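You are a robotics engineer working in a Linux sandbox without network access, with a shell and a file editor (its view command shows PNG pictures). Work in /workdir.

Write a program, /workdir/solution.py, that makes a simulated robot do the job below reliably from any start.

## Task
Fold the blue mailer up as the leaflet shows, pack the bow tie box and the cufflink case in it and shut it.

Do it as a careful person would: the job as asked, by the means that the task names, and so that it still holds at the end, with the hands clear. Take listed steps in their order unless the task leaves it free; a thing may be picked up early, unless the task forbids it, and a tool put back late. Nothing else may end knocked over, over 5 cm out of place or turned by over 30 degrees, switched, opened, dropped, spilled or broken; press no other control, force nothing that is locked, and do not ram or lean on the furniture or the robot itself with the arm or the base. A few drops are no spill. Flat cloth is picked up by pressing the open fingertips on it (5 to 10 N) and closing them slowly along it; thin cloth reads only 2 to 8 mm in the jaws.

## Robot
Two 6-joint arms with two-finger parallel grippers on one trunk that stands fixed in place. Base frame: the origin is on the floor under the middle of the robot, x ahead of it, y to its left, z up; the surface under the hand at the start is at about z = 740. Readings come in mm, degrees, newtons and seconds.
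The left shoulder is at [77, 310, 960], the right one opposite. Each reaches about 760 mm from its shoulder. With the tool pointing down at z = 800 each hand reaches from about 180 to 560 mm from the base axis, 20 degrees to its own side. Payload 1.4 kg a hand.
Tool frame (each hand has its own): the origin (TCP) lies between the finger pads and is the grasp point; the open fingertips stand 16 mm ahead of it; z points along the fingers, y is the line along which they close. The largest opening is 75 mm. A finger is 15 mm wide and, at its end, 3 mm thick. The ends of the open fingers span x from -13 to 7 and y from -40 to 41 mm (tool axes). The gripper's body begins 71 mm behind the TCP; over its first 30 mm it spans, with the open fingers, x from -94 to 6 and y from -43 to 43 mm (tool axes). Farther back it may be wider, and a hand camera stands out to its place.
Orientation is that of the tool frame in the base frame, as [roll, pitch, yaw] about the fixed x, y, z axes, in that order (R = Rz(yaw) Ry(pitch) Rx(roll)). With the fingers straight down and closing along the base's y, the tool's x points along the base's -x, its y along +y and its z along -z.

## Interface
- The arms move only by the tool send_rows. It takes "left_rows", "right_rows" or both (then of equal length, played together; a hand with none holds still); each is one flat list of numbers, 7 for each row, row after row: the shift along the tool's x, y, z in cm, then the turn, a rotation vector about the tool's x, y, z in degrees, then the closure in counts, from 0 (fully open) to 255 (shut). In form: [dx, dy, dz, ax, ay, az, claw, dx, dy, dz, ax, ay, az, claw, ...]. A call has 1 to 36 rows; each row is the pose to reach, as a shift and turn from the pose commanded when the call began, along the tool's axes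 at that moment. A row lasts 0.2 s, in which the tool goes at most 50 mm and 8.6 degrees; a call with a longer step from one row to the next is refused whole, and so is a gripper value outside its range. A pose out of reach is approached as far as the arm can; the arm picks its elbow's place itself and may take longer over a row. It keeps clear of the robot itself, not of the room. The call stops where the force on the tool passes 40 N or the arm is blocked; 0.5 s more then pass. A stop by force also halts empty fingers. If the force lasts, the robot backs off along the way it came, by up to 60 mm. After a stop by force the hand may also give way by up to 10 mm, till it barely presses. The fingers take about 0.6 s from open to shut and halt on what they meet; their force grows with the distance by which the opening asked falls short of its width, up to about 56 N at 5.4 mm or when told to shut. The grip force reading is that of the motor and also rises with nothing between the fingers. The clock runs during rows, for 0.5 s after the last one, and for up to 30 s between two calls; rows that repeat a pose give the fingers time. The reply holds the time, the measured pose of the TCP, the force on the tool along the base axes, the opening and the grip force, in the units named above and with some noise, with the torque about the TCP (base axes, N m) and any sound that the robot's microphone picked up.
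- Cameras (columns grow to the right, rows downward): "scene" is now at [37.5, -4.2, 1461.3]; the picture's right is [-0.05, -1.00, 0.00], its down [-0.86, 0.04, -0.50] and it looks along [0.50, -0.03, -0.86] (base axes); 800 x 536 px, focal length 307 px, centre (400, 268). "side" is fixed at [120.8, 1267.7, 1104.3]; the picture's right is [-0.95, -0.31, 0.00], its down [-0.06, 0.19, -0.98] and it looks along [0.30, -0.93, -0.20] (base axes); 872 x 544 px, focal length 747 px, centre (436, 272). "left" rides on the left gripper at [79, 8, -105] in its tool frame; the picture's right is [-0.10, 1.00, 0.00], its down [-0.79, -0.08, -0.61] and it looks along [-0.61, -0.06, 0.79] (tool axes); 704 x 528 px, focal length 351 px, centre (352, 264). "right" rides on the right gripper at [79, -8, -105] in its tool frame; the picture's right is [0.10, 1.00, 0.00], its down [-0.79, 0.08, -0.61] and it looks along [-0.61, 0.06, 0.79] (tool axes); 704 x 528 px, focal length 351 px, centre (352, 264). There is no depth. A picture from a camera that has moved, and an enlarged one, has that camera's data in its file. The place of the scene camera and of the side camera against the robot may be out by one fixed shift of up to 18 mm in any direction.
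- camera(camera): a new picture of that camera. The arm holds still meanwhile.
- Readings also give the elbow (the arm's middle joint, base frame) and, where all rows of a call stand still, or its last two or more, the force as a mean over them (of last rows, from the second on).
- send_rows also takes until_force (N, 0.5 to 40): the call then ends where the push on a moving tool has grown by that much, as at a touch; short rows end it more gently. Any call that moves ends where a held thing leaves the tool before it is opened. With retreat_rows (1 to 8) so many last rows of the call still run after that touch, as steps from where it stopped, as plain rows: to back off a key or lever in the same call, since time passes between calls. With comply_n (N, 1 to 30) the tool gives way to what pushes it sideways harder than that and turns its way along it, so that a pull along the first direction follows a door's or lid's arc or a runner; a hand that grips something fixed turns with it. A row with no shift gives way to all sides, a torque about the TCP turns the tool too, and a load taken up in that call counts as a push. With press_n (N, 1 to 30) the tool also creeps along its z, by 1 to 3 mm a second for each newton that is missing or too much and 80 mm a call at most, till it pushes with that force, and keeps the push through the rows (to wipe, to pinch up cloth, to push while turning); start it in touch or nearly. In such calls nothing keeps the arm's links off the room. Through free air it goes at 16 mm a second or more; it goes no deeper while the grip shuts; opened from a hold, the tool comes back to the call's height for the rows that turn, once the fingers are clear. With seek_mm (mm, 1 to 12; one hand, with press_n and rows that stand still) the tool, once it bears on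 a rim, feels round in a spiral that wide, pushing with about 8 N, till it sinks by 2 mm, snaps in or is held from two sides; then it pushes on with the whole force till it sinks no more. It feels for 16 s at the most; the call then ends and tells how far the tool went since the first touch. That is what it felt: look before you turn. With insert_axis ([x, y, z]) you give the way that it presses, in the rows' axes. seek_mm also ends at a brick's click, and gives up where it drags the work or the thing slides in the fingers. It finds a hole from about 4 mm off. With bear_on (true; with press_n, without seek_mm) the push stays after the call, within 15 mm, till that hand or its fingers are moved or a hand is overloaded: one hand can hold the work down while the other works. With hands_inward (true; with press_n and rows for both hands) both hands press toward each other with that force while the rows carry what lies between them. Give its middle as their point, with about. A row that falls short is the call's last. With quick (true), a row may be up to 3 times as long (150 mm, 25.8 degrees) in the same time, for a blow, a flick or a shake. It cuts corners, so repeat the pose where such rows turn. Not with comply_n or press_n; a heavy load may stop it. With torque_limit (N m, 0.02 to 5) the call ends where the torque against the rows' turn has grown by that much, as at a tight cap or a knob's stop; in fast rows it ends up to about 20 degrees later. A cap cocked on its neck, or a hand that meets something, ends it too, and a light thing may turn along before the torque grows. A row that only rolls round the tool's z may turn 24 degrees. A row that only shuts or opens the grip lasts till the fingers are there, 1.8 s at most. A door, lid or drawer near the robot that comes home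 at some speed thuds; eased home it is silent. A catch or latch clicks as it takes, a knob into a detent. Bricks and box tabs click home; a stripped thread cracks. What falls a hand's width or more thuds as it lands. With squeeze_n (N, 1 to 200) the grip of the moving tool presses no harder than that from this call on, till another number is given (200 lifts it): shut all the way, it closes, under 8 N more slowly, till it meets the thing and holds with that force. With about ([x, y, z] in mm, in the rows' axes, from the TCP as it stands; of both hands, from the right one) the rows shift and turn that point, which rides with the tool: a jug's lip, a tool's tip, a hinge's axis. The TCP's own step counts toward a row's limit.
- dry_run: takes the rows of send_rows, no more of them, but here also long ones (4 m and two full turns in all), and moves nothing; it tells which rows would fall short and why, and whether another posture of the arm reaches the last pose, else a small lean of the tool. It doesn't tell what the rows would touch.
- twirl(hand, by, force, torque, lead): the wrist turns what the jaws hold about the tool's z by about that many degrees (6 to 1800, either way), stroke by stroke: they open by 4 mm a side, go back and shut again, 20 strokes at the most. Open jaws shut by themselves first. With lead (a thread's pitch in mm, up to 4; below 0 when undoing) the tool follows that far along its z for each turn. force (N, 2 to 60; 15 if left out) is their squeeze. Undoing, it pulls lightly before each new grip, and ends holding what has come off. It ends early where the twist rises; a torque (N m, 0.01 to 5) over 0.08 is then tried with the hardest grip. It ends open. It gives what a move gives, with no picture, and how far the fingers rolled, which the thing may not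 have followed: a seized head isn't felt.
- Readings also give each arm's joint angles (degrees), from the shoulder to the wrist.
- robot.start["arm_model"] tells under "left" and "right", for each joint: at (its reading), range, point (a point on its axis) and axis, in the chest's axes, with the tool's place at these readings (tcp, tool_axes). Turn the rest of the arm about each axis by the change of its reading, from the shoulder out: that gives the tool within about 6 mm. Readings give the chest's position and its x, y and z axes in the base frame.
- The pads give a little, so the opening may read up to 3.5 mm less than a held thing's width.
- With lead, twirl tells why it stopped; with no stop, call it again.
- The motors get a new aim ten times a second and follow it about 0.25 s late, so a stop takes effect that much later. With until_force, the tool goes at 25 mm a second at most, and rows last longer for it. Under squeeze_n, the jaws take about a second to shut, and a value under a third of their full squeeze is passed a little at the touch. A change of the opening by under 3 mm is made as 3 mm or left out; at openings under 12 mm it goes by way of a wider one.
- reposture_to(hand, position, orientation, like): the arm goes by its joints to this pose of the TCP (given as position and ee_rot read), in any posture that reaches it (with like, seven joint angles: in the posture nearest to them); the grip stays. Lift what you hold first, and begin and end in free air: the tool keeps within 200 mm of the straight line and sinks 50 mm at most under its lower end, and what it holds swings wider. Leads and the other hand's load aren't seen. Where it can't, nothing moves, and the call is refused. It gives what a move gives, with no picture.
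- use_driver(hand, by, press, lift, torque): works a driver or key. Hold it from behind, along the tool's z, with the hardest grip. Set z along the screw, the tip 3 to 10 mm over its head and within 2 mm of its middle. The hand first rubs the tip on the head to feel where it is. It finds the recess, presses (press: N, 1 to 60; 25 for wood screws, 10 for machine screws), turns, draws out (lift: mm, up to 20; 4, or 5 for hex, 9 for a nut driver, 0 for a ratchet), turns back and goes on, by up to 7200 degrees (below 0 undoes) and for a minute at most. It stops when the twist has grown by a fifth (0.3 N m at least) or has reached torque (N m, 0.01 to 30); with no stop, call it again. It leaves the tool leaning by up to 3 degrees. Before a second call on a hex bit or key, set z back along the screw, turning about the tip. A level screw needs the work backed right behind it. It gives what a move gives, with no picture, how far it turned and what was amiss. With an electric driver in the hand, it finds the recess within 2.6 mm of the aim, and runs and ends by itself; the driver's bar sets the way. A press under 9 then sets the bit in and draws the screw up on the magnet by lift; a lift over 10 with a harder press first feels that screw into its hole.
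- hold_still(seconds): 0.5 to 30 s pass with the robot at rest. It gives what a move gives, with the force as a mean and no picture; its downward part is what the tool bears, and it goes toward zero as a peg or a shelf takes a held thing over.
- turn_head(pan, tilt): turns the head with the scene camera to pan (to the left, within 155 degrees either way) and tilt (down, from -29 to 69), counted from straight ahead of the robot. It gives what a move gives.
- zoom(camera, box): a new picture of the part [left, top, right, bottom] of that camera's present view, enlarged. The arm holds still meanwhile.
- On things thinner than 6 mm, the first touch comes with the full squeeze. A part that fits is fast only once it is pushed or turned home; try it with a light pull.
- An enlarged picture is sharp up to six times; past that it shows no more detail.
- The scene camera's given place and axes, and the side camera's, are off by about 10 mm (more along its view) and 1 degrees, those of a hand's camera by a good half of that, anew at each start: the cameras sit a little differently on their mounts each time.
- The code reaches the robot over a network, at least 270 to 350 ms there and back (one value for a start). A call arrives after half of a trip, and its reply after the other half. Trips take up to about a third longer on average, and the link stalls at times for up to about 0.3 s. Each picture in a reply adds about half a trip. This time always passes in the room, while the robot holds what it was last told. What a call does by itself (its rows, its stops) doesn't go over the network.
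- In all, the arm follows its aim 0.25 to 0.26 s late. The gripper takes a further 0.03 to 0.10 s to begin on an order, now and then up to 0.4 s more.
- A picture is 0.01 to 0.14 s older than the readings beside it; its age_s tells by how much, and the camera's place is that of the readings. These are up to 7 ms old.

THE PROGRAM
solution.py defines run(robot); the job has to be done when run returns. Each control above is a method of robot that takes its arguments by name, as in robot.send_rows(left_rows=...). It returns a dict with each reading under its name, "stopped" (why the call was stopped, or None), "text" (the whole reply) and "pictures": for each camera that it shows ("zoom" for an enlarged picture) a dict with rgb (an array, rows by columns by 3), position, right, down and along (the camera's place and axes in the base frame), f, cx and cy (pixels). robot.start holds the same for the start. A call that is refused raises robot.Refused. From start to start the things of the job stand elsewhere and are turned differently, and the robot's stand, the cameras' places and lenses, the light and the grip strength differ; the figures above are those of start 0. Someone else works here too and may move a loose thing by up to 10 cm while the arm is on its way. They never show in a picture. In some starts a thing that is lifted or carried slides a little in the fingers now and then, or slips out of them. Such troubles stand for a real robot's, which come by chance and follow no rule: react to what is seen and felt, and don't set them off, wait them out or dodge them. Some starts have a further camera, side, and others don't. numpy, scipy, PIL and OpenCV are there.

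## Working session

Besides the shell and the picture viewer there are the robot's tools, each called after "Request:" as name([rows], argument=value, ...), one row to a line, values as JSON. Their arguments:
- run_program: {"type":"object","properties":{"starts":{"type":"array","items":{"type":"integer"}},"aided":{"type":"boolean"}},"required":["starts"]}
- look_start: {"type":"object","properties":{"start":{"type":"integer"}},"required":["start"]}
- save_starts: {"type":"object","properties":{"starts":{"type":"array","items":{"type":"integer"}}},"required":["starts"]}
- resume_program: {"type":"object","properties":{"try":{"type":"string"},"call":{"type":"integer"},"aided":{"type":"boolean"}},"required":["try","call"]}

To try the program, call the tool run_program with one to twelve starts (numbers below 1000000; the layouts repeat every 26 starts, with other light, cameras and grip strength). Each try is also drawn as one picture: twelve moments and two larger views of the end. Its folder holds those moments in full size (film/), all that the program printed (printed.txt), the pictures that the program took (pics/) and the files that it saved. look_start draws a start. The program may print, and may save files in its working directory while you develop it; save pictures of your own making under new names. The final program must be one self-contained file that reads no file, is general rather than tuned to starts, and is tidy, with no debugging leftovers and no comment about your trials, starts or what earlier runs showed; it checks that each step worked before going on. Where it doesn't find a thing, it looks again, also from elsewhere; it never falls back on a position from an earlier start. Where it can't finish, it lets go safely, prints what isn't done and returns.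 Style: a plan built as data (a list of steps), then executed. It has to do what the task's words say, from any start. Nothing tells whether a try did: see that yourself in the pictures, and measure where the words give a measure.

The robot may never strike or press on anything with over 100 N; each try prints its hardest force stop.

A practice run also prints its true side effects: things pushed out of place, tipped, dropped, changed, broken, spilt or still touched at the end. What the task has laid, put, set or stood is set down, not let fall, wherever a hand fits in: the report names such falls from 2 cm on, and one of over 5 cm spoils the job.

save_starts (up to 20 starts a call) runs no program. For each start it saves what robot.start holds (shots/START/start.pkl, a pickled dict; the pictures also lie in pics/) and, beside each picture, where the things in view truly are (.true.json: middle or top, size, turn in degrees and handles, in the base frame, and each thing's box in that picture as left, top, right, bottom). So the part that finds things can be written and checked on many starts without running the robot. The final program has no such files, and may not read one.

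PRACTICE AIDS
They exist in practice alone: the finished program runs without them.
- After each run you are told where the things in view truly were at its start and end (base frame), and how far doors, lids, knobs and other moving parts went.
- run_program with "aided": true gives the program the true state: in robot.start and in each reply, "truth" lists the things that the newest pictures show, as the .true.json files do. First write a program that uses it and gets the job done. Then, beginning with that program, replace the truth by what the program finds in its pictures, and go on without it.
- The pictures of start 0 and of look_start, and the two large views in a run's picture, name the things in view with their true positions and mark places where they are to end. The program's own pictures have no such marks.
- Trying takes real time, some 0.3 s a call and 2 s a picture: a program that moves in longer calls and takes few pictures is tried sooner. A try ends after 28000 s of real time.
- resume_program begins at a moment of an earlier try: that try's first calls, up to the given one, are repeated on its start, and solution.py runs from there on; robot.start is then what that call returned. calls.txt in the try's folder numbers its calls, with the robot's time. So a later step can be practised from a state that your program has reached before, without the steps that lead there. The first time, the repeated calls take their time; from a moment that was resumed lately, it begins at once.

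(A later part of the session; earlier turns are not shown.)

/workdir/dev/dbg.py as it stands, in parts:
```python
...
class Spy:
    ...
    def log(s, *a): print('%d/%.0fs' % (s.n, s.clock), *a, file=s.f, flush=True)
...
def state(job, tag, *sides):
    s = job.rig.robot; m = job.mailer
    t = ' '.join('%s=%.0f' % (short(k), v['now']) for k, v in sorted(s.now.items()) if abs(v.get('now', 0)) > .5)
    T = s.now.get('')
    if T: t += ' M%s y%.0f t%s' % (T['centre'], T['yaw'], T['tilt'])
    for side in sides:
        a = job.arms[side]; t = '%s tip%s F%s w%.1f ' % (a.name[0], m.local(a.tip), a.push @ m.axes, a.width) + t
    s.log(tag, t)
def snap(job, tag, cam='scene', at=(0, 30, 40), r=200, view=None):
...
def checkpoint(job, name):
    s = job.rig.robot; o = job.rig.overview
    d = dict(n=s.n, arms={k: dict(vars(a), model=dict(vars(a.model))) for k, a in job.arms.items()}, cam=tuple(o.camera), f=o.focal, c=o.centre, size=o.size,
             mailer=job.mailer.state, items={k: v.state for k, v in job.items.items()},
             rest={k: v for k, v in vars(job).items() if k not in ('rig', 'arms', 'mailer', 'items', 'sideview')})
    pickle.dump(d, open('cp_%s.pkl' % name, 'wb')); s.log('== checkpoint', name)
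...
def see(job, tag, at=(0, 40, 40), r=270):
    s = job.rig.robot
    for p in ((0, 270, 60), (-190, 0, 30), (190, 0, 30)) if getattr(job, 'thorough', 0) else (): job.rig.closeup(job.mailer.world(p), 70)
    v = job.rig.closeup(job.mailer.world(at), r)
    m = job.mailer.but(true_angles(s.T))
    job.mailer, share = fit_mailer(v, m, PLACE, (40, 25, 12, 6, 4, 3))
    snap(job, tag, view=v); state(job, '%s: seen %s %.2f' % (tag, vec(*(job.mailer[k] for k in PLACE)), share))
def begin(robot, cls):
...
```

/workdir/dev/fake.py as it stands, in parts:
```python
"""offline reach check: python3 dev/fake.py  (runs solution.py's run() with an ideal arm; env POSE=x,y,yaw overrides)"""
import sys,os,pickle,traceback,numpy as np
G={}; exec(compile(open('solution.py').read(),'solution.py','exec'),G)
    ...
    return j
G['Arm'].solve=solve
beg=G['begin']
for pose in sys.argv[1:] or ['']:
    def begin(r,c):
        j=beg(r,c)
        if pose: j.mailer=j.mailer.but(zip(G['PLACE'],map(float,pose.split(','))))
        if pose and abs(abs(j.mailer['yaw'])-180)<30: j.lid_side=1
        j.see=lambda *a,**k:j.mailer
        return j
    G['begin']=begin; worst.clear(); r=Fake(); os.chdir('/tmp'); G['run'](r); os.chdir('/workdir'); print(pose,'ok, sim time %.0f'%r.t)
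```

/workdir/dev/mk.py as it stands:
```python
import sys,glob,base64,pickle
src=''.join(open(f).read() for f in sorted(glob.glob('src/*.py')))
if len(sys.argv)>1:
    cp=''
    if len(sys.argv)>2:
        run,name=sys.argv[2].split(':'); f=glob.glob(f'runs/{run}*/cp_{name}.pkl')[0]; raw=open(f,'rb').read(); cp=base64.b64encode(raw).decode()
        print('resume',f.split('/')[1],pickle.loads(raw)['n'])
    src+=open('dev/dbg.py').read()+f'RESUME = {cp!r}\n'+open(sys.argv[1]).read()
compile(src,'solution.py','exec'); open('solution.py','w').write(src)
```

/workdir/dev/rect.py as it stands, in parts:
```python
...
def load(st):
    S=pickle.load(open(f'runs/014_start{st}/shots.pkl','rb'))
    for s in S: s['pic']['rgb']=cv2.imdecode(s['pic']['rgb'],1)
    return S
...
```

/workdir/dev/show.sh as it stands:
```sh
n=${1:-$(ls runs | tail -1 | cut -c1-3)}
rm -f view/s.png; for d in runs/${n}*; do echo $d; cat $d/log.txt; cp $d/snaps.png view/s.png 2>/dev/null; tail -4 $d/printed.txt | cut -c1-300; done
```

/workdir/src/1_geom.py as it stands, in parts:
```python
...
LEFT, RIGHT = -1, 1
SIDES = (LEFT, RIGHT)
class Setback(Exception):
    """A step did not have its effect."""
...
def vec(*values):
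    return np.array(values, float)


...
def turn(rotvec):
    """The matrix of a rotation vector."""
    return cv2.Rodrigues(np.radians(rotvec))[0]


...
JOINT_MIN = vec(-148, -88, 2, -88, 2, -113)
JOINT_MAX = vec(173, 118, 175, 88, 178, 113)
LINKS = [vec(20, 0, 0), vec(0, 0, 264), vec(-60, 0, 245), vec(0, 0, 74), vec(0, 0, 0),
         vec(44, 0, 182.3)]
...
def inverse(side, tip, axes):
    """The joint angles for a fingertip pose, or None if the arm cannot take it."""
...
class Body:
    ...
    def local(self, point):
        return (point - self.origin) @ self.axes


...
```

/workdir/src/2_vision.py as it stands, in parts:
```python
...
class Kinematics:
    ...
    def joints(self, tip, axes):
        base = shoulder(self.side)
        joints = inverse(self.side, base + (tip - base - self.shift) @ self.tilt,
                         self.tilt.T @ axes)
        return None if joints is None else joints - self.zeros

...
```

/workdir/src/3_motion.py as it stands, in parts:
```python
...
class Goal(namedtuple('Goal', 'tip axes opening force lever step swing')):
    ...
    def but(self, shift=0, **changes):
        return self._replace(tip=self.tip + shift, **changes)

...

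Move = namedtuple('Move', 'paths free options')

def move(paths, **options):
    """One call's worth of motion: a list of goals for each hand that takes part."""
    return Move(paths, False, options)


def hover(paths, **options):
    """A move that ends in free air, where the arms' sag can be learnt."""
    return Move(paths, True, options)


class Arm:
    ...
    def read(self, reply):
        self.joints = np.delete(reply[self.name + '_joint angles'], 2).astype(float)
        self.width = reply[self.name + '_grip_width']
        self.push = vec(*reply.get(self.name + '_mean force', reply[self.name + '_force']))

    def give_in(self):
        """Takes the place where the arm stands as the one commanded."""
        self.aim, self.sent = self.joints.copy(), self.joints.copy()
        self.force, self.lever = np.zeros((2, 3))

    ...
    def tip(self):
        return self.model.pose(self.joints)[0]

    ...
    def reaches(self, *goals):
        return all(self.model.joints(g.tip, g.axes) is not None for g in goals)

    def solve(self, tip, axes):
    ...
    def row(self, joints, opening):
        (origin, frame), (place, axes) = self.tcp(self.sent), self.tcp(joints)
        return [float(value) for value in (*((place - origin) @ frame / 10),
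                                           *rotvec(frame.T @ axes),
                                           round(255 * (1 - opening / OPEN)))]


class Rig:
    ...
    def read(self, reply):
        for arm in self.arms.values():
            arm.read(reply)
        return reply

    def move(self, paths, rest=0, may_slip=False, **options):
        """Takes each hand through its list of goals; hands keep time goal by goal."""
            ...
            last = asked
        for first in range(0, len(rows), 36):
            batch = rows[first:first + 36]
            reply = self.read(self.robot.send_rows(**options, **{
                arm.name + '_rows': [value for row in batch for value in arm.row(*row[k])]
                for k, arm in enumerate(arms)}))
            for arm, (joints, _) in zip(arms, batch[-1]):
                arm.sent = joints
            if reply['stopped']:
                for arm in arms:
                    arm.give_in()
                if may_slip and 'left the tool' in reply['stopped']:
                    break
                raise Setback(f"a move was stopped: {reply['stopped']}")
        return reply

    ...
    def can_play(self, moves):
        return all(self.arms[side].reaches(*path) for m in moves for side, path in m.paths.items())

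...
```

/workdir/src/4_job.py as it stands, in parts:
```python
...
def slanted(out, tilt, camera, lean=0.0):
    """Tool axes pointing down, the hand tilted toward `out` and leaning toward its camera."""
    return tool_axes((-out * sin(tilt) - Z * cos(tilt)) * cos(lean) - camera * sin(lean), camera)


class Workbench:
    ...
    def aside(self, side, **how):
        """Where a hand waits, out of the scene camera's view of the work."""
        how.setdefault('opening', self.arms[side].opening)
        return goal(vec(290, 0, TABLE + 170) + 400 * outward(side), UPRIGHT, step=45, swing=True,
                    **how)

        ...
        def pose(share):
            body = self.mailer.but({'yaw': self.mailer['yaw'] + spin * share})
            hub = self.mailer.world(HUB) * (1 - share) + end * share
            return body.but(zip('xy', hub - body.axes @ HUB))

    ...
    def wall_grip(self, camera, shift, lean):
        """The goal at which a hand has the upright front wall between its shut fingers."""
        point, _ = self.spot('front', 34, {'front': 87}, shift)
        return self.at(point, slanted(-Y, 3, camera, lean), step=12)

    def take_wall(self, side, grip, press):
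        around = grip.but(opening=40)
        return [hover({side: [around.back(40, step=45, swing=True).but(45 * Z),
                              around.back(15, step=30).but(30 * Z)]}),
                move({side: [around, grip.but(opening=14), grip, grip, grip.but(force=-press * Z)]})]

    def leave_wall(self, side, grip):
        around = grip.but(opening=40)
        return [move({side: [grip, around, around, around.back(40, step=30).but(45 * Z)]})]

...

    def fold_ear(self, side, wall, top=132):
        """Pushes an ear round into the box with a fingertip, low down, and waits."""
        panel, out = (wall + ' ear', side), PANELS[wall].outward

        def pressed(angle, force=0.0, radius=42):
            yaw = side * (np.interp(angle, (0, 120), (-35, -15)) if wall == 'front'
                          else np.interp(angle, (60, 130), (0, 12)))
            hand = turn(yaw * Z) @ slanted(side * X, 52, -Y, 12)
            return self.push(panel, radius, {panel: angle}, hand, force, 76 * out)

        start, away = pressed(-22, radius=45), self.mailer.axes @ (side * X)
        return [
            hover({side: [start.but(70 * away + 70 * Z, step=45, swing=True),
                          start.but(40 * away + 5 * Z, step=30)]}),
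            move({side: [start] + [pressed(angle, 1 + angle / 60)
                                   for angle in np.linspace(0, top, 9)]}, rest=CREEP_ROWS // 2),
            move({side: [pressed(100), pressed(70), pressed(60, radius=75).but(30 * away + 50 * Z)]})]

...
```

Request:
resume_program(try="029_start4", call=90, aided=true)

```text
start 4: the program ran to its end; ended at 312 s after 30 calls; force stops 0; side effects: none; picture: runs/031_start4/film.png
truly, at the start (base frame, mm): blue mailer middle [447.0, 2.0, 741.0], turned 38.0 degrees; bow tie box middle [533.0, 450.0, 749.0], turned 56.0 degrees; blue mailer inside top [444.0, 5.0, 743.0], turned 38.0 degrees; cufflink case middle [506.0, -296.0, 751.0], turned 116.0 degrees; blue mailer tuck flap middle [282.0, 217.0, 741.0], turned to -0.0 degrees (shut 90.0, open 0.0); blue mailer right lid wing middle [423.0, 216.0, 741.0], turned to 0.0 degrees (shut 90.0, open 0.0); blue mailer left front ear middle [406.0, -144.0, 741.0], turned to -0.0 degrees (shut 90.0, open 0.0); blue mailer left inner wall middle [284.0, -123.0, 741.0], turned to -0.0 degrees (shut 90.0, open 0.0); blue mailer lid middle [335.0, 148.0, 741.0], turned to -0.0 degrees (shut 90.0, open 0.0)
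truly, at the end (base frame, mm): blue mailer middle [450.0, 8.0, 741.0], turned -71.0 degrees; bow tie box middle [533.0, 450.0, 749.0], turned 56.0 degrees; blue mailer inside top [454.0, 9.0, 743.0], turned -71.0 degrees; cufflink case middle [475.0, -306.0, 751.0], turned 157.0 degrees; blue mailer right front ear middle [428.0, -128.0, 773.0], turned to -0.3 degrees (shut 90.0, open 0.0); blue mailer right inner wall middle [516.0, -186.0, 742.0], turned to 0.0 degrees (shut 90.0, open 0.0); blue mailer right wall top middle [505.0, -152.0, 742.0], turned to -0.0 degrees (shut 90.0, open 0.0); blue mailer right outer wall middle [493.0, -117.0, 742.0], turned to 0.0 degrees (shut 90.0, open 0.0); blue mailer left inner wall middle [384.0, 202.0, 742.0], turned to -0.0 degrees (shut 90.0, open 0.0); blue mailer front wall middle [389.0, -13.0, 774.0], turned to 80.1 degrees (shut 90.0, open 0.0); blue mailer right back ear middle [555.0, -84.0, 772.0], turned to -0.9 degrees (shut 90.0, open 0.0); blue mailer right lid wing middle [579.0, -66.0, 860.0], turned to 0.1 degrees (shut 90.0, open 0.0)
truly, parts that move: blue mailer tuck flap turns from 90 (shut) to 0 (open) degrees: -0 at the start, -0 to 17.5 on the way, 17.5 at the end; blue mailer right lid wing turns from 90 (shut) to 0 (open) degrees: 0 at the start, 0 to 0.1 on the way, 0.1 at the end; blue mailer left front ear turns from 90 (shut) to 0 (open) degrees: -0 at the start, -1.1 to -0 on the way, -1.1 at the end; blue mailer left inner wall turns from 90 (shut) to 0 (open) degrees: -0 at the start, -0 to -0 on the way, -0 at the end; blue mailer lid turns from 90 (shut) to 0 (open) degrees: -0 at the start, -0.5 to 0.5 on the way, -0.5 at the end; blue mailer front wall turns from 90 (shut) to 0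 (open) degrees: 81.6 at the start, 80.1 to 87.1 on the way, 80.1 at the end; blue mailer left outer wall turns from 90 (shut) to 0 (open) degrees: -0 at the start, -0 to -0 on the way, 0 at the end; blue mailer left wall top turns from 90 (shut) to 0 (open) degrees: -0 at the start, -0 to -0 on the way, -0 at the end
```

```bash
cd /workdir; sh dev/show.sh
```

```text
runs/031_start4
92/225s take(0).1 r tip[ 57.2 -61.1  33.6] F[ 0.7  1.5 16.7] w2.1 bw=72 fw=87 lbe=-1 lfe=-1 rbe=-1 rfe=-1 M[414.0, -8.0, 742.0] y-86 t0
93/229s    !! left hand out of reach, approached as far as the arm can: row 13 (row 13: the arm would meet the robot's body; short by 9.0 mm and 0.0 degrees)
94/230s    !! left hand out of reach, approached as far as the arm can: row 1 (row 1: the arm would meet the robot's body; short by 12.0 mm and 0.0 degrees)
95/233s front(0).1 l tip[-189.1  -81.4   69.7] F[-1.3  0.5  2.4] w0.0 bw=72 fw=87 lbe=-1 lfe=-1 rbe=-1 rfe=-1 M[414.0, -8.0, 742.0] y-86 t0
97/237s front(0).2 l tip[-301.4  -75.7  130.3] F[ 2.   0.5 -3.5] w0.0 bw=72 fw=87 lfe=-1 rbe=-1 rfe=-1 M[414.0, -8.0, 742.0] y-86 t0
100/251s back(0).1 l tip[-215.8  -10.5   84.3] F[ 0.6 -2.7  1. ] w0.0 bw=72 fw=87 lbe=-1 lfe=-1 rbe=-1 rfe=-1 M[414.0, -8.0, 742.0] y-86 t0
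102/254s back(0).2 l tip[-298.3  -81.3  138. ] F[ 1.6  1.4 -4.3] w0.0 bw=72 fw=87 lfe=-1 rbe=-1 rfe=-1 M[414.0, -8.0, 742.0] y-86 t0
105/261s ears: seen [414.4   3.8 -85.7] 0.80 fw=82 rbe=-1 rfe=-1 M[414.0, -8.0, 741.0] y-86 t0
107/269s take(0).1 l tip[-185.2 -137.9   46. ] F[2.1 2.5 1.9] w0.0 bw=72 fw=82 lbe=-1 lfe=-1 rfe=-1 M[414.0, -8.0, 741.0] y-86 t0
110/284s front(0).1 r tip[ 65.6 -41.6  18. ] F[0.5 0.9 0.7] w0.0 bw=72 fw=82 lbe=-1 lfe=-1 rbe=-1 rfe=2 M[452.0, 7.0, 741.0] y-70 t0
112/288s front(0).2 r tip[165.2  10.1  71.5] F[-0.9 -0.2 -2.8] w0.0 fw=82 lbe=-1 lfe=-1 rbe=-1 rfe=2 M[452.0, 7.0, 741.0] y-70 t0
115/302s back(0).1 r tip[61.3 38.6 35. ] F[-0.1 -4.3  1.4] w0.0 bw=72 fw=80 lfe=-1 rbe=-1 M[450.0, 8.0, 741.0] y-71 t0
117/305s back(0).2 r tip[166.5   7.   84.6] F[-0.1  2.1 -0.3] w0.0 fw=80 lbe=-1 lfe=-1 rbe=-1 M[450.0, 8.0, 741.0] y-71 t0
120/311s ears: seen [431.2  11.6 -79.9] 0.07 fw=80 rbe=-1 M[450.0, 8.0, 741.0] y-71 t0
120/311s == checkpoint ears
```

View /workdir/view/s.png

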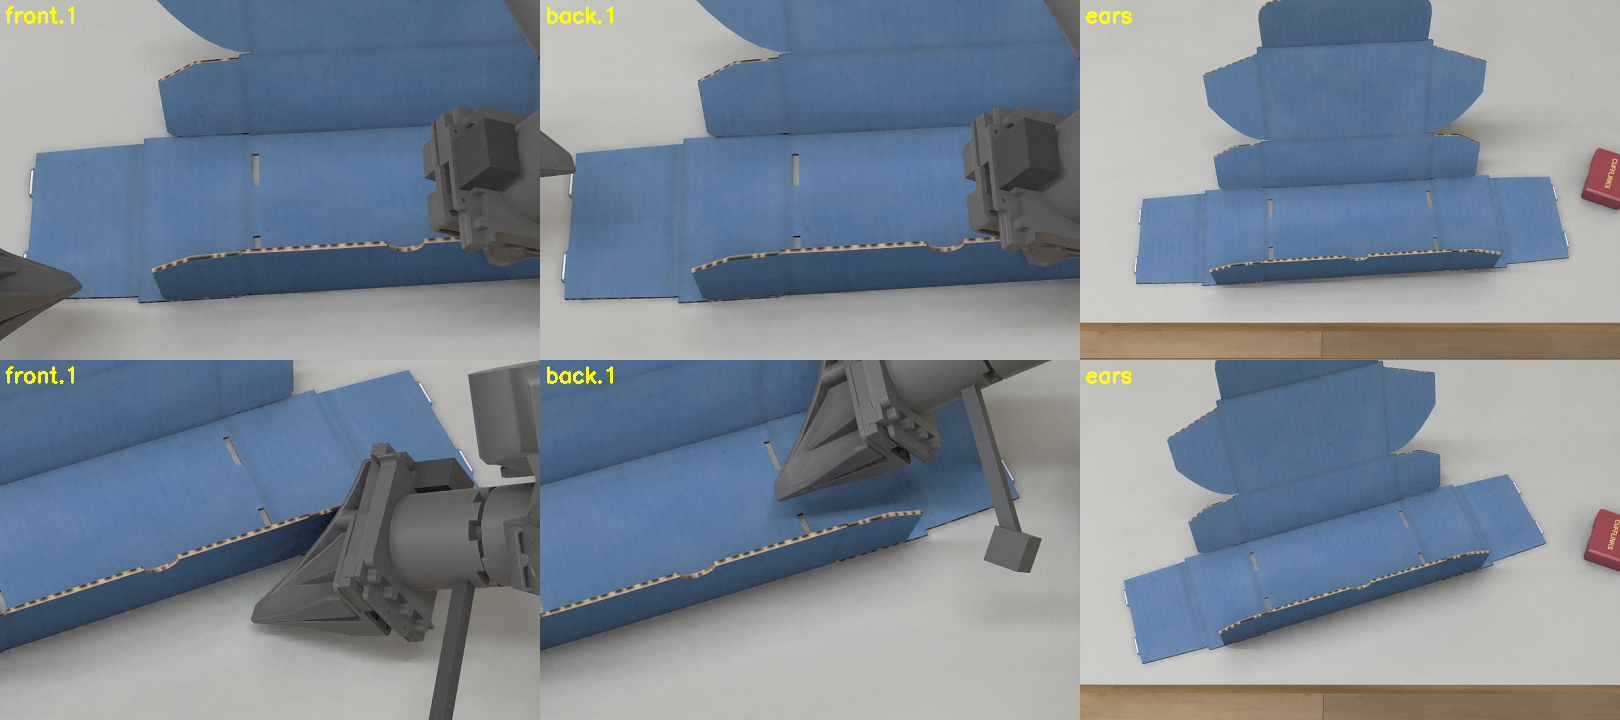

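```bash
cd /workdir; cat > dev/x.py <<'E'
def run(robot):
    j=begin(robot,Workbench); log=j.rig.robot.log
    import re
    for side in SIDES:
        a=j.arms[side]
        for name,hand in (('up',slanted(side*X,0,-Y,0)),('lean25',slanted(side*X,0,-Y,25)),('t52',slanted(side*X,52,-Y,12)),('t52y-35',turn(-35*side*Z)@slanted(side*X,52,-Y,12)),('t52y-20',turn(-20*side*Z)@slanted(side*X,52,-Y,0)),('camout',slanted(-Y,40,side*X,0))):
            for z in (15,70):
                axes=turn(-90*Z)@hand
                rows=[];xs=list(range(400,200,-8)); tips=[]
                for x in xs:
                    q=inverse(side,vec(x,-side*137,740+z),axes)
                    if q is None: continue
                    rows+=a.row(q,0); tips.append(vec(x,-side*137,740+z))
                r=robot.dry_run(**{a.name+'_rows':rows})
                m=re.search(r"row (\d+): the arm would meet[^;]*; short by ([\d.]+)",r['text'])
                if m:
                    t=tips[int(m.group(1))-1]+float(m.group(2))*X
                    log(side,name,z,'tip',t,'cam',t+axes@vec(79,0,-121),'wrist',t+axes@vec(-44,0,-182))
                else: log(side,name,z,'none',tips[-1],r['text'][:150].replace('\n','|'))
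    log(r['text'][:700]); log({k:v for k,v in r.items() if k!='text'}.keys())
E
python3 dev/mk.py dev/x.py 029:B
```

```text
resume 029_start4 90
```

Request:
resume_program(try="029_start4", call=90, aided=false)

```text
start 4: the program ran to its end; ended at 226 s after 24 calls; force stops 0; side effects: none; picture: runs/032_start4/film.png
truly, at the start (base frame, mm): blue mailer middle [447.0, 2.0, 741.0], turned 38.0 degrees; bow tie box middle [533.0, 450.0, 749.0], turned 56.0 degrees; blue mailer inside top [444.0, 5.0, 743.0], turned 38.0 degrees; cufflink case middle [506.0, -296.0, 751.0], turned 116.0 degrees; blue mailer tuck flap middle [282.0, 217.0, 741.0], turned to -0.0 degrees (shut 90.0, open 0.0); blue mailer right lid wing middle [423.0, 216.0, 741.0], turned to 0.0 degrees (shut 90.0, open 0.0); blue mailer left front ear middle [406.0, -144.0, 741.0], turned to -0.0 degrees (shut 90.0, open 0.0); blue mailer left inner wall middle [284.0, -123.0, 741.0], turned to -0.0 degrees (shut 90.0, open 0.0); blue mailer lid middle [335.0, 148.0, 741.0], turned to -0.0 degrees (shut 90.0, open 0.0)
truly, at the end (base frame, mm): blue mailer middle [412.0, -9.0, 741.0], turned -88.0 degrees; bow tie box middle [533.0, 450.0, 749.0], turned 56.0 degrees; blue mailer inside top [416.0, -9.0, 743.0], turned -88.0 degrees; cufflink case middle [475.0, -306.0, 751.0], turned 157.0 degrees; blue mailer left inner wall middle [404.0, 196.0, 742.0], turned to -0.0 degrees (shut 90.0, open 0.0); blue mailer right inner wall middle [420.0, -214.0, 742.0], turned to 0.0 degrees (shut 90.0, open 0.0); blue mailer left wall top middle [405.0, 159.0, 742.0], turned to -0.0 degrees (shut 90.0, open 0.0); blue mailer right wall top middle [418.0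, -178.0, 742.0], turned to -0.0 degrees (shut 90.0, open 0.0); blue mailer left front ear middle [343.0, 109.0, 773.0], turned to -1.1 degrees (shut 90.0, open 0.0); blue mailer right front ear middle [352.0, -133.0, 773.0], turned to -1.1 degrees (shut 90.0, open 0.0); blue mailer left outer wall middle [406.0, 122.0, 742.0], turned to 0.0 degrees (shut 90.0, open 0.0); blue mailer right outer wall middle [417.0, -141.0, 742.0], turned to 0.0 degrees (shut 90.0, open 0.0); blue mailer left lid wing middle [503.0, 106.0, 861.0], turned to 0.3 degrees (shut 90.0, open 0.0); blue mailer left back ear middle [476.0, 115.0, 772.0], turned to -0.9 degrees (shut 90.0, open 0.0); blue mailer right lid wing middle [512.0, -117.0, 861.0], turned to 0.1 degrees (shut 90.0, open 0.0); blue mailer right back ear middle [485.0, -128.0, 772.0], turned to -0.9 degrees (shut 90.0, open 0.0)
truly, parts that move: blue mailer tuck flap turns from 90 (shut) to 0 (open) degrees: -0 at the start, -0 to -0 on the way, -0 at the end; blue mailer right lid wing turns from 90 (shut) to 0 (open) degrees: 0 at the start, 0 to 0.1 on the way, 0.1 at the end; blue mailer left front ear turns from 90 (shut) to 0 (open) degrees: -0 at the start, -1.1 to -0 on the way, -1.1 at the end; blue mailer left inner wall turns from 90 (shut) to 0 (open) degrees: -0 at the start, -0 to -0 on the way, -0 at the end; blue mailer lid turns from 90 (shut) to 0 (open) degrees: -0 at the start, -0 to -0 on the way, -0 at the end; blue mailer right inner wall turns from 90 (shut) to 0 (open) degrees: 0 at the start, 0 to 0 on the way, 0 at the end; blue mailer left wall top turns from 90 (shut) to 0 (open) degrees: -0 at the start, -0 to -0 on the way, -0 at the end; blue mailer right wall top turns from 90 (shut)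 to 0 (open) degrees: -0 at the start, -0 to -0 on the way, -0 at the end
```

```bash
cd /workdir; sh dev/show.sh; sed -n 93,95p runs/031_start4/calls.txt | cut -c1-300; head -5 runs/031_start4/calls.txt | cut -c1-300
```

```text
runs/032_start4
90/217s -1 up 15 none [208. 137. 755.] every row is in reach
90/217s -1 up 70 none [208. 137. 810.] every row is in reach
90/217s -1 lean25 15 tip [315. 137. 755.] cam [192.3 137.  831.3] wrist [278.  137.  938.5]
90/217s -1 lean25 70 none [208. 137. 810.] every row is in reach
90/217s -1 t52 15 tip [293. 137. 755.] cam [190.6 217.3 817.8] wrist [298.2 284.5 870.2]
90/217s -1 t52 70 tip [275. 137. 810.] cam [172.6 217.3 872.8] wrist [280.2 284.5 925.2]
90/217s -1 t52y-35 15 tip [327. 137. 755.] cam [197.  144.  817.8] wrist [246.7 260.8 870.2]
90/217s -1 t52y-35 70 tip [309. 137. 810.] cam [179.  144.  872.8] wrist [228.7 260.8 925.2]
90/217s -1 t52y-20 15 tip [299. 137. 755.] cam [192.2 199.6 829.5] wrist [291.3 286.8 867.1]
90/217s -1 t52y-20 70 tip [231. 137. 810.] cam [124.2 199.6 884.5] wrist [223.3 286.8 922.1]
90/217s -1 camout 15 tip [286. 137. 755.] cam [208.2 216.  847.7] wrist [169.   93.  894.4]
90/217s -1 camout 70 tip [260. 137. 810.] cam [182.2 216.  902.7] wrist [143.   93.  949.4]
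90/217s 1 up 15 none [ 208. -137.  755.] every row is in reach
90/217s 1 up 70 none [ 208. -137.  810.] every row is in reach
90/217s 1 lean25 15 tip [ 310. -137.  755.] cam [ 187.3 -137.   831.3] wrist [ 273.  -137.   938.5]
90/217s 1 lean25 70 none [ 208. -137.  810.] every row is in reach
90/217s 1 t52 15 tip [ 284. -137.  755.] cam [ 181.6 -217.3  817.8] wrist [ 289.2 -284.5  870.2]
90/217s 1 t52 70 tip [ 265. -137.  810.] cam [ 162.6 -217.3  872.8] wrist [ 270.2 -284.5  925.2]
90/217s 1 t52y-35 15 tip [ 321. -137.  755.] cam [ 191.  -144.   817.8] wrist [ 240.7 -260.8  870.2]
90/217s 1 t52y-35 70 none [ 304. -137.  810.] every row is in reach
90/217s 1 t52y-20 15 tip [ 290. -137.  755.] cam [ 183.2 -199.6  829.5] wrist [ 282.3 -286.8  867.1]
90/217s 1 t52y-20 70 tip [ 225. -137.  810.] cam [ 118.2 -199.6  884.5] wrist [ 217.3 -286.8  922.1]
90/217s 1 camout 15 tip [ 283. -137.  755.] cam [ 205.2 -216.   847.7] wrist [166.  -93.  894.4]
90/217s 1 camout 70 tip [ 257. -137.  810.] cam [ 179.2 -216.   902.7] wrist [140.  -93.  949.4]
90/217s right hand would fall short: row 20, 21, 22, 23, 24, 25 (row 20: the arm would meet the robot's body; short by 9.0 mm and 0.0 degrees; no clear posture reaches the last pose from here)
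90/217s dict_keys(['stopped', 'right hand would fall short', 'pictures'])
93 228.6 s send_rows
94 229.6 s send_rows
95 233.3 s send_rows
1 1.2 s reposture_to
2 2.6 s reposture_to
3 3.9 s turn_head
4 4.2 s camera
5 5.0 s zoom
```

```bash
cd /workdir; python3 - <<'E'
s=open('src/3_motion.py').read()
s=s.replace("""        return all(self.model.joints(g.tip, g.axes) is not None for g in goals)
""","""        return all(clears_stand(g) and self.model.joints(g.tip, g.axes) is not None for g in goals)
""")
s=s.replace('''Move = namedtuple''','''def clears_stand(pose):
    """Whether the hand camera and the wrist keep off the robot's own stand."""
    camera, wrist = pose.tip + pose.axes @ vec(79, 0, -121), pose.tip - pose.axes @ LINKS[5]
    return (camera[0] > 208 or camera[2] > 895) and wrist[0] > 190


Move = namedtuple''')
s=s.replace("""            if reply['stopped']:
                for arm in arms:
                    arm.give_in()
                if may_slip and 'left the tool' in reply['stopped']:
                    break
                raise Setback(f"a move was stopped: {reply['stopped']}")
""","""            stopped = reply['stopped'] or 'out of reach' in reply['text'] and 'out of reach'
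            if stopped:
                for arm in arms:
                    arm.give_in()
                if may_slip and 'left the tool' in stopped:
                    break
                raise Setback(f'a move was stopped: {stopped}')
""")
open('src/3_motion.py','w').write(s)
s=open('src/4_job.py').read()
s=s.replace("def fold_ear(self, side, wall, top=132):","def fold_ear(self, side, wall, lean, top=132):")
s=s.replace("(-35, -15))","(-22, -15))").replace("slanted(side * X, 52, -Y, 12)","slanted(side * X, 52, -Y, lean)")
open('src/4_job.py','w').write(s)
s=open('dev/fake.py').read()
s=s.replace("G['Arm'].solve=solve","""G['Arm'].solve=solve
pl=G['play']
def play(job,tag,cands,snaps={}):
    cands=list(cands); ok=[int(job.rig.can_play(m)) for m in cands]
    if not all(ok): print('  ',tag,ok)
    if not any(ok):
        for k,m in enumerate(cands[0]):
            for s,p in m.paths.items():
                for i,g in enumerate(p):
                    if not G['clears_stand'](g): print('     stand',k,s,i,g.tip.round())
    pl(job,tag,cands,snaps)
G['play']=play""")
open('dev/fake.py','w').write(s)
E
cat > dev/x.py <<'E'
def run(robot):
    j=begin(robot,Workbench); log=j.rig.robot.log
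    def away(): j.rig.play(hover({s:[j.aside(s)] for s in SIDES}))
    for side in (LEFT,RIGHT):
        grip=j.wall_grip(-side*X,-50*side*X,30)
        play(j,'take',[j.take_wall(-side,grip,15)])
        j.mailer=j.mailer.but({'front':87})
        for wall in ('front','back'):
            play(j,wall,[j.fold_ear(side,wall,l) for l in (0,8,16)],{1:('scene',(side*80,0,40),130)})
        j.rig.play(*j.leave_wall(-side,grip))
        away(); see(j,'ears',r=230)
    checkpoint(j,'ears')
E
python3 dev/mk.py dev/x.py 029:B;  python3 dev/fake.py '' 400,0,-90 430,0,-90
```

```text
resume 029_start4 90
   front [1, 0, 0]
 ok, sim time 94
   front [1, 0, 0]
   front [1, 0, 0]
400,0,-90 ok, sim time 94
430,0,-90 ok, sim time 94
```

Request:
resume_program(try="029_start4", call=90, aided=true)

```text
start 4: the program crashed; ended at 296 s after 23 calls; force stops 0; side effects: gift mailer front is still touched; picture: runs/033_start4/film.png
truly, at the start (base frame, mm): blue mailer middle [447.0, 2.0, 741.0], turned 38.0 degrees; bow tie box middle [533.0, 450.0, 749.0], turned 56.0 degrees; blue mailer inside top [444.0, 5.0, 743.0], turned 38.0 degrees; cufflink case middle [506.0, -296.0, 751.0], turned 116.0 degrees; blue mailer tuck flap middle [282.0, 217.0, 741.0], turned to -0.0 degrees (shut 90.0, open 0.0); blue mailer right lid wing middle [423.0, 216.0, 741.0], turned to 0.0 degrees (shut 90.0, open 0.0); blue mailer left front ear middle [406.0, -144.0, 741.0], turned to -0.0 degrees (shut 90.0, open 0.0); blue mailer left inner wall middle [284.0, -123.0, 741.0], turned to -0.0 degrees (shut 90.0, open 0.0); blue mailer lid middle [335.0, 148.0, 741.0], turned to -0.0 degrees (shut 90.0, open 0.0)
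truly, at the end (base frame, mm): blue mailer middle [424.0, -14.0, 742.0], turned -89.0 degrees; bow tie box middle [533.0, 450.0, 749.0], turned 56.0 degrees; blue mailer inside top [428.0, -14.0, 743.0], turned -89.0 degrees; cufflink case middle [475.0, -306.0, 751.0], turned 157.0 degrees; blue mailer left front ear middle [388.0, 81.0, 775.0], turned to 88.3 degrees (shut 90.0, open 0.0); blue mailer front wall middle [363.0, -15.0, 775.0], turned to 87.1 degrees (shut 90.0, open 0.0); blue mailer right lid wing middle [513.0, -124.0, 863.0], turned to 0.1 degrees (shut 90.0, open 0.0); blue mailer left outer wall middle [421.0, 118.0, 742.0], turned to 0.0 degrees (shut 90.0, open 0.0); blue mailer right back ear middle [492.0, -134.0, 773.0], turned to -0.9 degrees (shut 90.0, open 0.0); blue mailer left back ear middle [467.0, 97.0, 778.0], turned to 53.3 degrees (shut 90.0, open 0.0); blue mailer right inner wall middle [427.0, -219.0, 742.0], turned to 0.0 degrees (shut 90.0, open 0.0); blue mailer left wall top middle [421.0, 155.0, 742.0], turned to -0.0 degrees (shut 90.0, open 0.0); blue mailer right wall top middle [427.0, -183.0, 742.0], turned to -0.0 degrees (shut 90.0, open 0.0); blue mailer back wall middle [490.0, -13.0, 774.0], turned to 76.8 degrees (shut 90.0, open 0.0); blue mailer right outer wall middle [426.0, -146.0, 742.0], turned to 0.1 degrees (shut 90.0, open 0.0); blue mailer right front ear middle [391.0, -111.0, 775.0], turned to 87.3 degrees (shut 90.0, open 0.0)
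truly, parts that move: blue mailer tuck flap turns from 90 (shut) to 0 (open) degrees: -0 at the start, -0 to 17.5 on the way, 17.5 at the end; blue mailer right lid wing turns from 90 (shut) to 0 (open) degrees: 0 at the start, 0 to 0.1 on the way, 0.1 at the end; blue mailer left front ear turns from 90 (shut) to 0 (open) degrees: -0 at the start, -1.1 to 149.2 on the way, 88.3 at the end; blue mailer left inner wall turns from 90 (shut) to 0 (open) degrees: -0 at the start, -0 to -0 on the way, -0 at the end; blue mailer lid turns from 90 (shut) to 0 (open) degrees: -0 at the start, -0.5 to -0 on the way, -0.5 at the end; blue mailer right inner wall turns from 90 (shut) to 0 (open) degrees: 0 at the start, 0 to 0 on the way, 0 at the end; blue mailer left wall top turns from 90 (shut) to 0 (open) degrees: -0 at the start, -0 to -0 on the way, -0 at the end; blue mailer right wall top turns from 90 (shut) to 0 (open) degrees: -0 at the start, -0 to -0 on the way, -0 at the end
Traceback (most recent call last):
  File "solution.py", line 1220, in run
    play(j,wall,[j.fold_ear(side,wall,l) for l in (0,8,16)],{1:('scene',(side*80,0,40),130)})
    ~~~~^^^^^^^^^^^^^^^^^^^^^^^^^^^^^^^^^^^^^^^^^^^^^^^^^^^^^^^^^^^^^^^^^^^^^^^^^^^^^^^^^^^^^
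  File "solution.py", line 1182, in play
    job.rig.play(m)
    ~~~~~~~~~~~~^^^
  File "solution.py", line 747, in play
    self.move(paths, **options)
    ~~~~~~~~~^^^^^^^^^^^^^^^^^^
  File "solution.py", line 742, in move
    raise Setback(f'a move was stopped: {stopped}')
<run_path>.Setback: a move was stopped: out of reach
```

```bash
cd /workdir; sh dev/show.sh
```

```text
runs/033_start4
92/225s take(0).1 r tip[ 56.7 -60.9  32.8] F[ 0.5  0.6 17.4] w2.1 bw=72 fw=87 lbe=-1 lfe=-1 rbe=-1 rfe=-1 M[413.0, -8.0, 742.0] y-86 t0
95/240s front(0).1 l tip[-64.8 -35.4  16.8] F[-1.5  1.4  1.6] w0.0 bw=72 fw=87 lbe=-1 lfe=149 rbe=-1 rfe=-1 M[414.0, -9.0, 742.0] y-86 t0
97/243s front(0).2 l tip[-162.7    3.8   69.2] F[ 0.3  0.4 -2.3] w0.0 bw=72 fw=87 lbe=-1 lfe=88 rbe=-1 rfe=-1 M[414.0, -9.0, 742.0] y-86 t0
100/257s back(0).1 l tip[-81.4  46.3  24.5] F[-7.6 -4.   0.8] w0.0 bw=75 fw=87 lbe=92 lfe=88 rbe=-1 rfe=-1 M[426.0, -19.0, 742.0] y-93 t0
102/260s back(0).2 l tip[-163.7    5.1   83.4] F[ 0.2  4.3 -2.1] w0.0 bw=78 fw=87 lbe=53 lfe=88 lLw=2 rbe=-1 rfe=-1 M[423.0, -17.0, 742.0] y-91 t0
105/267s ears: seen [422.8  -3.2 -89.1] 0.74 lbe=53 lfe=88 lLw=2 rbe=-1 rfe=-1 M[422.0, -15.0, 741.0] y-89 t0
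107/275s take(0).1 l tip[-50.1 -63.3  32.3] F[-2.1 -1.2 18.6] w2.1 bw=77 fw=87 lbe=53 lfe=88 lLw=1 rbe=-1 rfe=-1 M[423.0, -14.0, 742.0] y-89 t0
110/290s front(0).1 r tip[ 67.4 -34.9  19.8] F[ 0.9  1.7 -1.9] w0.0 bw=77 fw=87 lbe=53 lfe=88 rbe=-1 rfe=147 M[424.0, -14.0, 742.0] y-89 t0
112/294s front(0).2 r tip[164.2  10.1  72.4] F[-1.8 -1.3 -2.2] w0.0 bw=77 fw=87 lbe=53 lfe=88 rbe=-1 rfe=87 M[424.0, -14.0, 742.0] y-89 t0
113/296s    !! right hand out of reach, approached as far as the arm can: row 3 (row 3: joint 4 at its end (1 is at the shoulder); short by 4.0 mm and 1.0 degrees)
    ~~~~~~~~~^^^^^^^^^^^^^^^^^^
  File "solution.py", line 742, in move
    raise Setback(f'a move was stopped: {stopped}')
<run_path>.Setback: a move was stopped: out of reach
```

View /workdir/view/s.png

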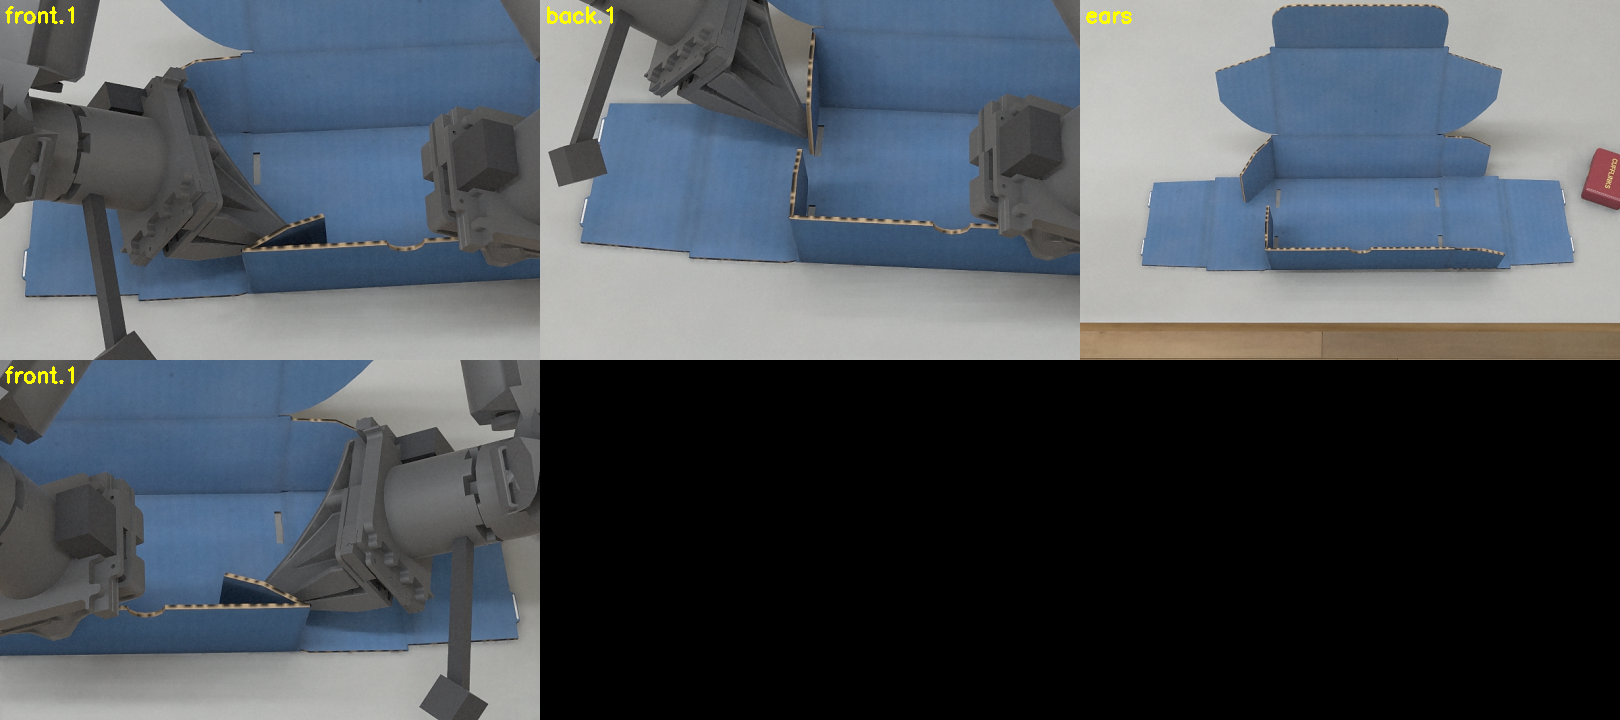

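```bash
cd /workdir; cat > dev/v.py <<'E'
import sys,glob,pickle,cv2,numpy as np
v=pickle.load(open(glob.glob(f'runs/{sys.argv[1]}*/views.pkl')[0],'rb'))
ims=[((cv2.imdecode(v[int(i)]['png'],1)[:,:,::-1]/255.)**.65*255).astype(np.uint8) for i in sys.argv[2:]]
cv2.imwrite('view/a.png',np.hstack([cv2.resize(i,(900,600)) for i in ims]))
E
python3 dev/v.py 033 1
```

```text
(no output)
```

View /workdir/view/a.png

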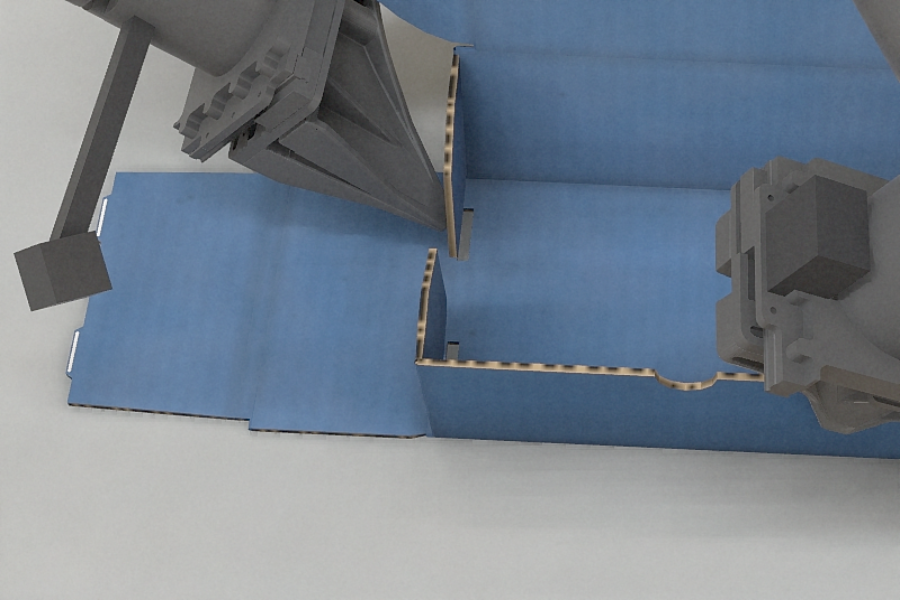

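```bash
cd /workdir; sed -i 's/^JOINT_MAX = vec(173, 118, 175, 88,/JOINT_MAX = vec(173, 118, 175, 85,/' src/1_geom.py; cat > dev/x.py <<'E'
def run(robot):
    j=begin(robot,Workbench); log=j.rig.robot.log
    def away(): j.rig.play(hover({s:[j.aside(s)] for s in SIDES}))
    side=LEFT
    grip=j.wall_grip(-side*X,-50*side*X,30)
    play(j,'take',[j.take_wall(-side,grip,15)])
    m=j.fold_ear(side,'back',16)
    j.rig.play(m[0])
    for k,g in enumerate(m[1].paths[side]):
        j.rig.play(move({side:[g]})); state(j,'cmd %s'%j.mailer.local(g.tip),side)
        if k in (5,7,9): snap(j,'s%d'%k,'side',(side*90,40,40),90)
    state(j,'holder',-side)
E
python3 dev/mk.py dev/x.py 029:B;  python3 dev/fake.py ''
```

```text
resume 029_start4 90
 ok, sim time 21
```

Request:
resume_program(try="029_start4", call=90, aided=true)

```text
start 4: the program ran to its end; ended at 242 s after 17 calls; force stops 0; side effects: gift mailer front is still touched; gift mailer left back ear is still touched; gift mailer left dust is still touched; picture: runs/034_start4/film.png
truly, at the start (base frame, mm): blue mailer middle [447.0, 2.0, 741.0], turned 38.0 degrees; bow tie box middle [533.0, 450.0, 749.0], turned 56.0 degrees; blue mailer inside top [444.0, 5.0, 743.0], turned 38.0 degrees; cufflink case middle [506.0, -296.0, 751.0], turned 116.0 degrees; blue mailer tuck flap middle [282.0, 217.0, 741.0], turned to -0.0 degrees (shut 90.0, open 0.0); blue mailer right lid wing middle [423.0, 216.0, 741.0], turned to 0.0 degrees (shut 90.0, open 0.0); blue mailer left front ear middle [406.0, -144.0, 741.0], turned to -0.0 degrees (shut 90.0, open 0.0); blue mailer left inner wall middle [284.0, -123.0, 741.0], turned to -0.0 degrees (shut 90.0, open 0.0); blue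 mailer lid middle [335.0, 148.0, 741.0], turned to -0.0 degrees (shut 90.0, open 0.0)
truly, at the end (base frame, mm): blue mailer middle [423.0, -15.0, 742.0], turned -92.0 degrees; bow tie box middle [533.0, 450.0, 749.0], turned 56.0 degrees; blue mailer inside top [427.0, -16.0, 743.0], turned -92.0 degrees; cufflink case middle [475.0, -306.0, 751.0], turned 157.0 degrees; blue mailer left back ear middle [470.0, 74.0, 780.0], turned to 99.7 degrees (shut 90.0, open 0.0); blue mailer left outer wall middle [427.0, 117.0, 742.0], turned to 0.2 degrees (shut 90.0, open 0.0); blue mailer right front ear middle [357.0, -135.0, 774.0], turned to -1.1 degrees (shut 90.0, open 0.0); blue mailer front wall middle [362.0, -14.0, 775.0], turned to 86.7 degrees (shut 90.0, open 0.0); blue mailer left wall top middle [428.0, 153.0, 742.0], turned to -0.0 degrees (shut 90.0, open 0.0); blue mailer left front ear middle [365.0, 108.0, 774.0], turned to -1.1 degrees (shut 90.0, open 0.0); blue mailer right outer wall middle [418.0, -147.0, 742.0], turned to 0.3 degrees (shut 90.0, open 0.0); blue mailer left inner wall middle [429.0, 190.0, 742.0], turned to -0.0 degrees (shut 90.0, open 0.0); blue mailer left lid wing middle [524.0, 93.0, 860.0], turned to 1.2 degrees (shut 90.0, open 0.0); blue mailer back wall middle [492.0, -18.0, 773.0], turned to 71.5 degrees (shut 90.0, open 0.0); blue mailer right wall top middle [417.0, -184.0, 742.0], turned to -0.0 degrees (shut 90.0, open 0.0); blue mailer right back ear middle [488.0, -139.0, 772.0], turned to -0.9 degrees (shut 90.0, open 0.0)
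truly, parts that move: blue mailer tuck flap turns from 90 (shut) to 0 (open) degrees: -0 at the start, -0 to 17.5 on the way, 17.5 at the end; blue mailer right lid wing turns from 90 (shut) to 0 (open) degrees: 0 at the start, 0 to 0.1 on the way, 0.1 at the end; blue mailer left front ear turns from 90 (shut) to 0 (open) degrees: -0 at the start, -1.1 to -0 on the way, -1.1 at the end; blue mailer left inner wall turns from 90 (shut) to 0 (open) degrees: -0 at the start, -0 to -0 on the way, -0 at the end; blue mailer lid turns from 90 (shut) to 0 (open) degrees: -0 at the start, -0.5 to -0 on the way, -0.5 at the end; blue mailer right inner wall turns from 90 (shut) to 0 (open) degrees: 0 at the start, 0 to 0 on the way, 0 at the end; blue mailer left wall top turns from 90 (shut) to 0 (open) degrees: -0 at the start, -0 to -0 on the way, -0 at the end; blue mailer right wall top turns from 90 (shut) to 0 (open) degrees: -0 at the start, -0 to -0 on the way, -0 at the end
```

```bash
cd /workdir; sh dev/show.sh
```

```text
runs/034_start4
92/225s take(0).1 r tip[ 57.4 -61.4  32.7] F[ 0.2  0.8 14.9] w2.1 bw=72 fw=87 lbe=-1 lfe=-1 rbe=-1 rfe=-1 M[413.0, -8.0, 742.0] y-86 t0
94/230s cmd [-135.6   82.8   12. ] l tip[-132.9   81.2    9. ] F[-0.3  1.4  0.7] w0.0 bw=72 fw=87 lfe=-1 rbe=-1 rfe=-1 M[413.0, -8.0, 742.0] y-86 t0
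95/231s cmd [-137.    66.9   16.9] l tip[-135.3   63.2    8.9] F[ 0.9  2.8 -4.3] w0.0 bw=74 fw=88 lbe=13 lfe=-1 rbe=-1 rfe=-1 M[413.0, -8.0, 742.0] y-86 t1
96/232s cmd [-136.1   55.3   20.4] l tip[-134.2   52.6   13.6] F[-1.1  4.8 -3.6] w0.0 bw=75 fw=88 lbe=23 lfe=-1 rbe=-1 rfe=-1 M[413.0, -8.0, 742.0] y-86 t1
97/233s cmd [-131.9   44.5   23.7] l tip[-130.1   43.5   17.8] F[-0.3  6.4 -3.3] w0.0 bw=75 fw=89 lbe=34 lfe=-1 rbe=-1 rfe=-1 M[413.0, -8.0, 743.0] y-86 t2
98/234s cmd [-124.6   35.3   26.6] l tip[-122.8   34.3   21.2] F[-1.7  5.  -3.9] w0.0 bw=75 fw=89 lbe=52 lfe=-1 rbe=-1 rfe=-1 M[413.0, -8.0, 743.0] y-86 t2
99/236s cmd [-114.8   28.5   28.7] l tip[-112.7   26.6   22.9] F[-2.1  5.9 -4.8] w0.0 bw=75 fw=87 lbe=72 lfe=-1 rbe=-1 rfe=-1 M[413.0, -8.0, 742.0] y-86 t0
102/238s cmd [-103.5   24.6   29.9] l tip[-98.7  21.4  27.6] F[-1.6 -4.   2.2] w0.0 bw=75 fw=87 lbe=92 lfe=-1 rbe=-1 rfe=-1 M[413.0, -8.0, 742.0] y-86 t0
103/239s cmd [-91.4  23.9  30.1] l tip[-92.2  26.   28.7] F[-3.9 -2.5  1.7] w0.0 bw=74 fw=87 lbe=97 lfe=-1 lLw=1 rbe=-1 rfe=-1 M[415.0, -9.0, 742.0] y-87 t0
105/240s cmd [-79.6  26.5  29.3] l tip[-86.   35.6  27.7] F[-7.4 -4.2  5.2] w0.0 bw=74 fw=87 lbe=99 lfe=-1 lLw=1 rbe=-1 rfe=-1 M[419.0, -12.0, 742.0] y-90 t0
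106/241s cmd [-69.1  32.2  27.5] l tip[-81.2  48.7  25.4] F[-6.1 -4.2  3.2] w0.0 bw=72 fw=87 lbe=100 lfe=-1 lLw=1 rbe=-1 rfe=-1 M[422.0, -15.0, 742.0] y-92 t0
107/241s holder r tip[ 58.6 -58.4  32.4] F[ 0.1  0.4 14.6] w2.4 bw=72 fw=87 lbe=100 lfe=-1 lLw=1 rbe=-1 rfe=-1 M[422.0, -15.0, 742.0] y-92 t0
```

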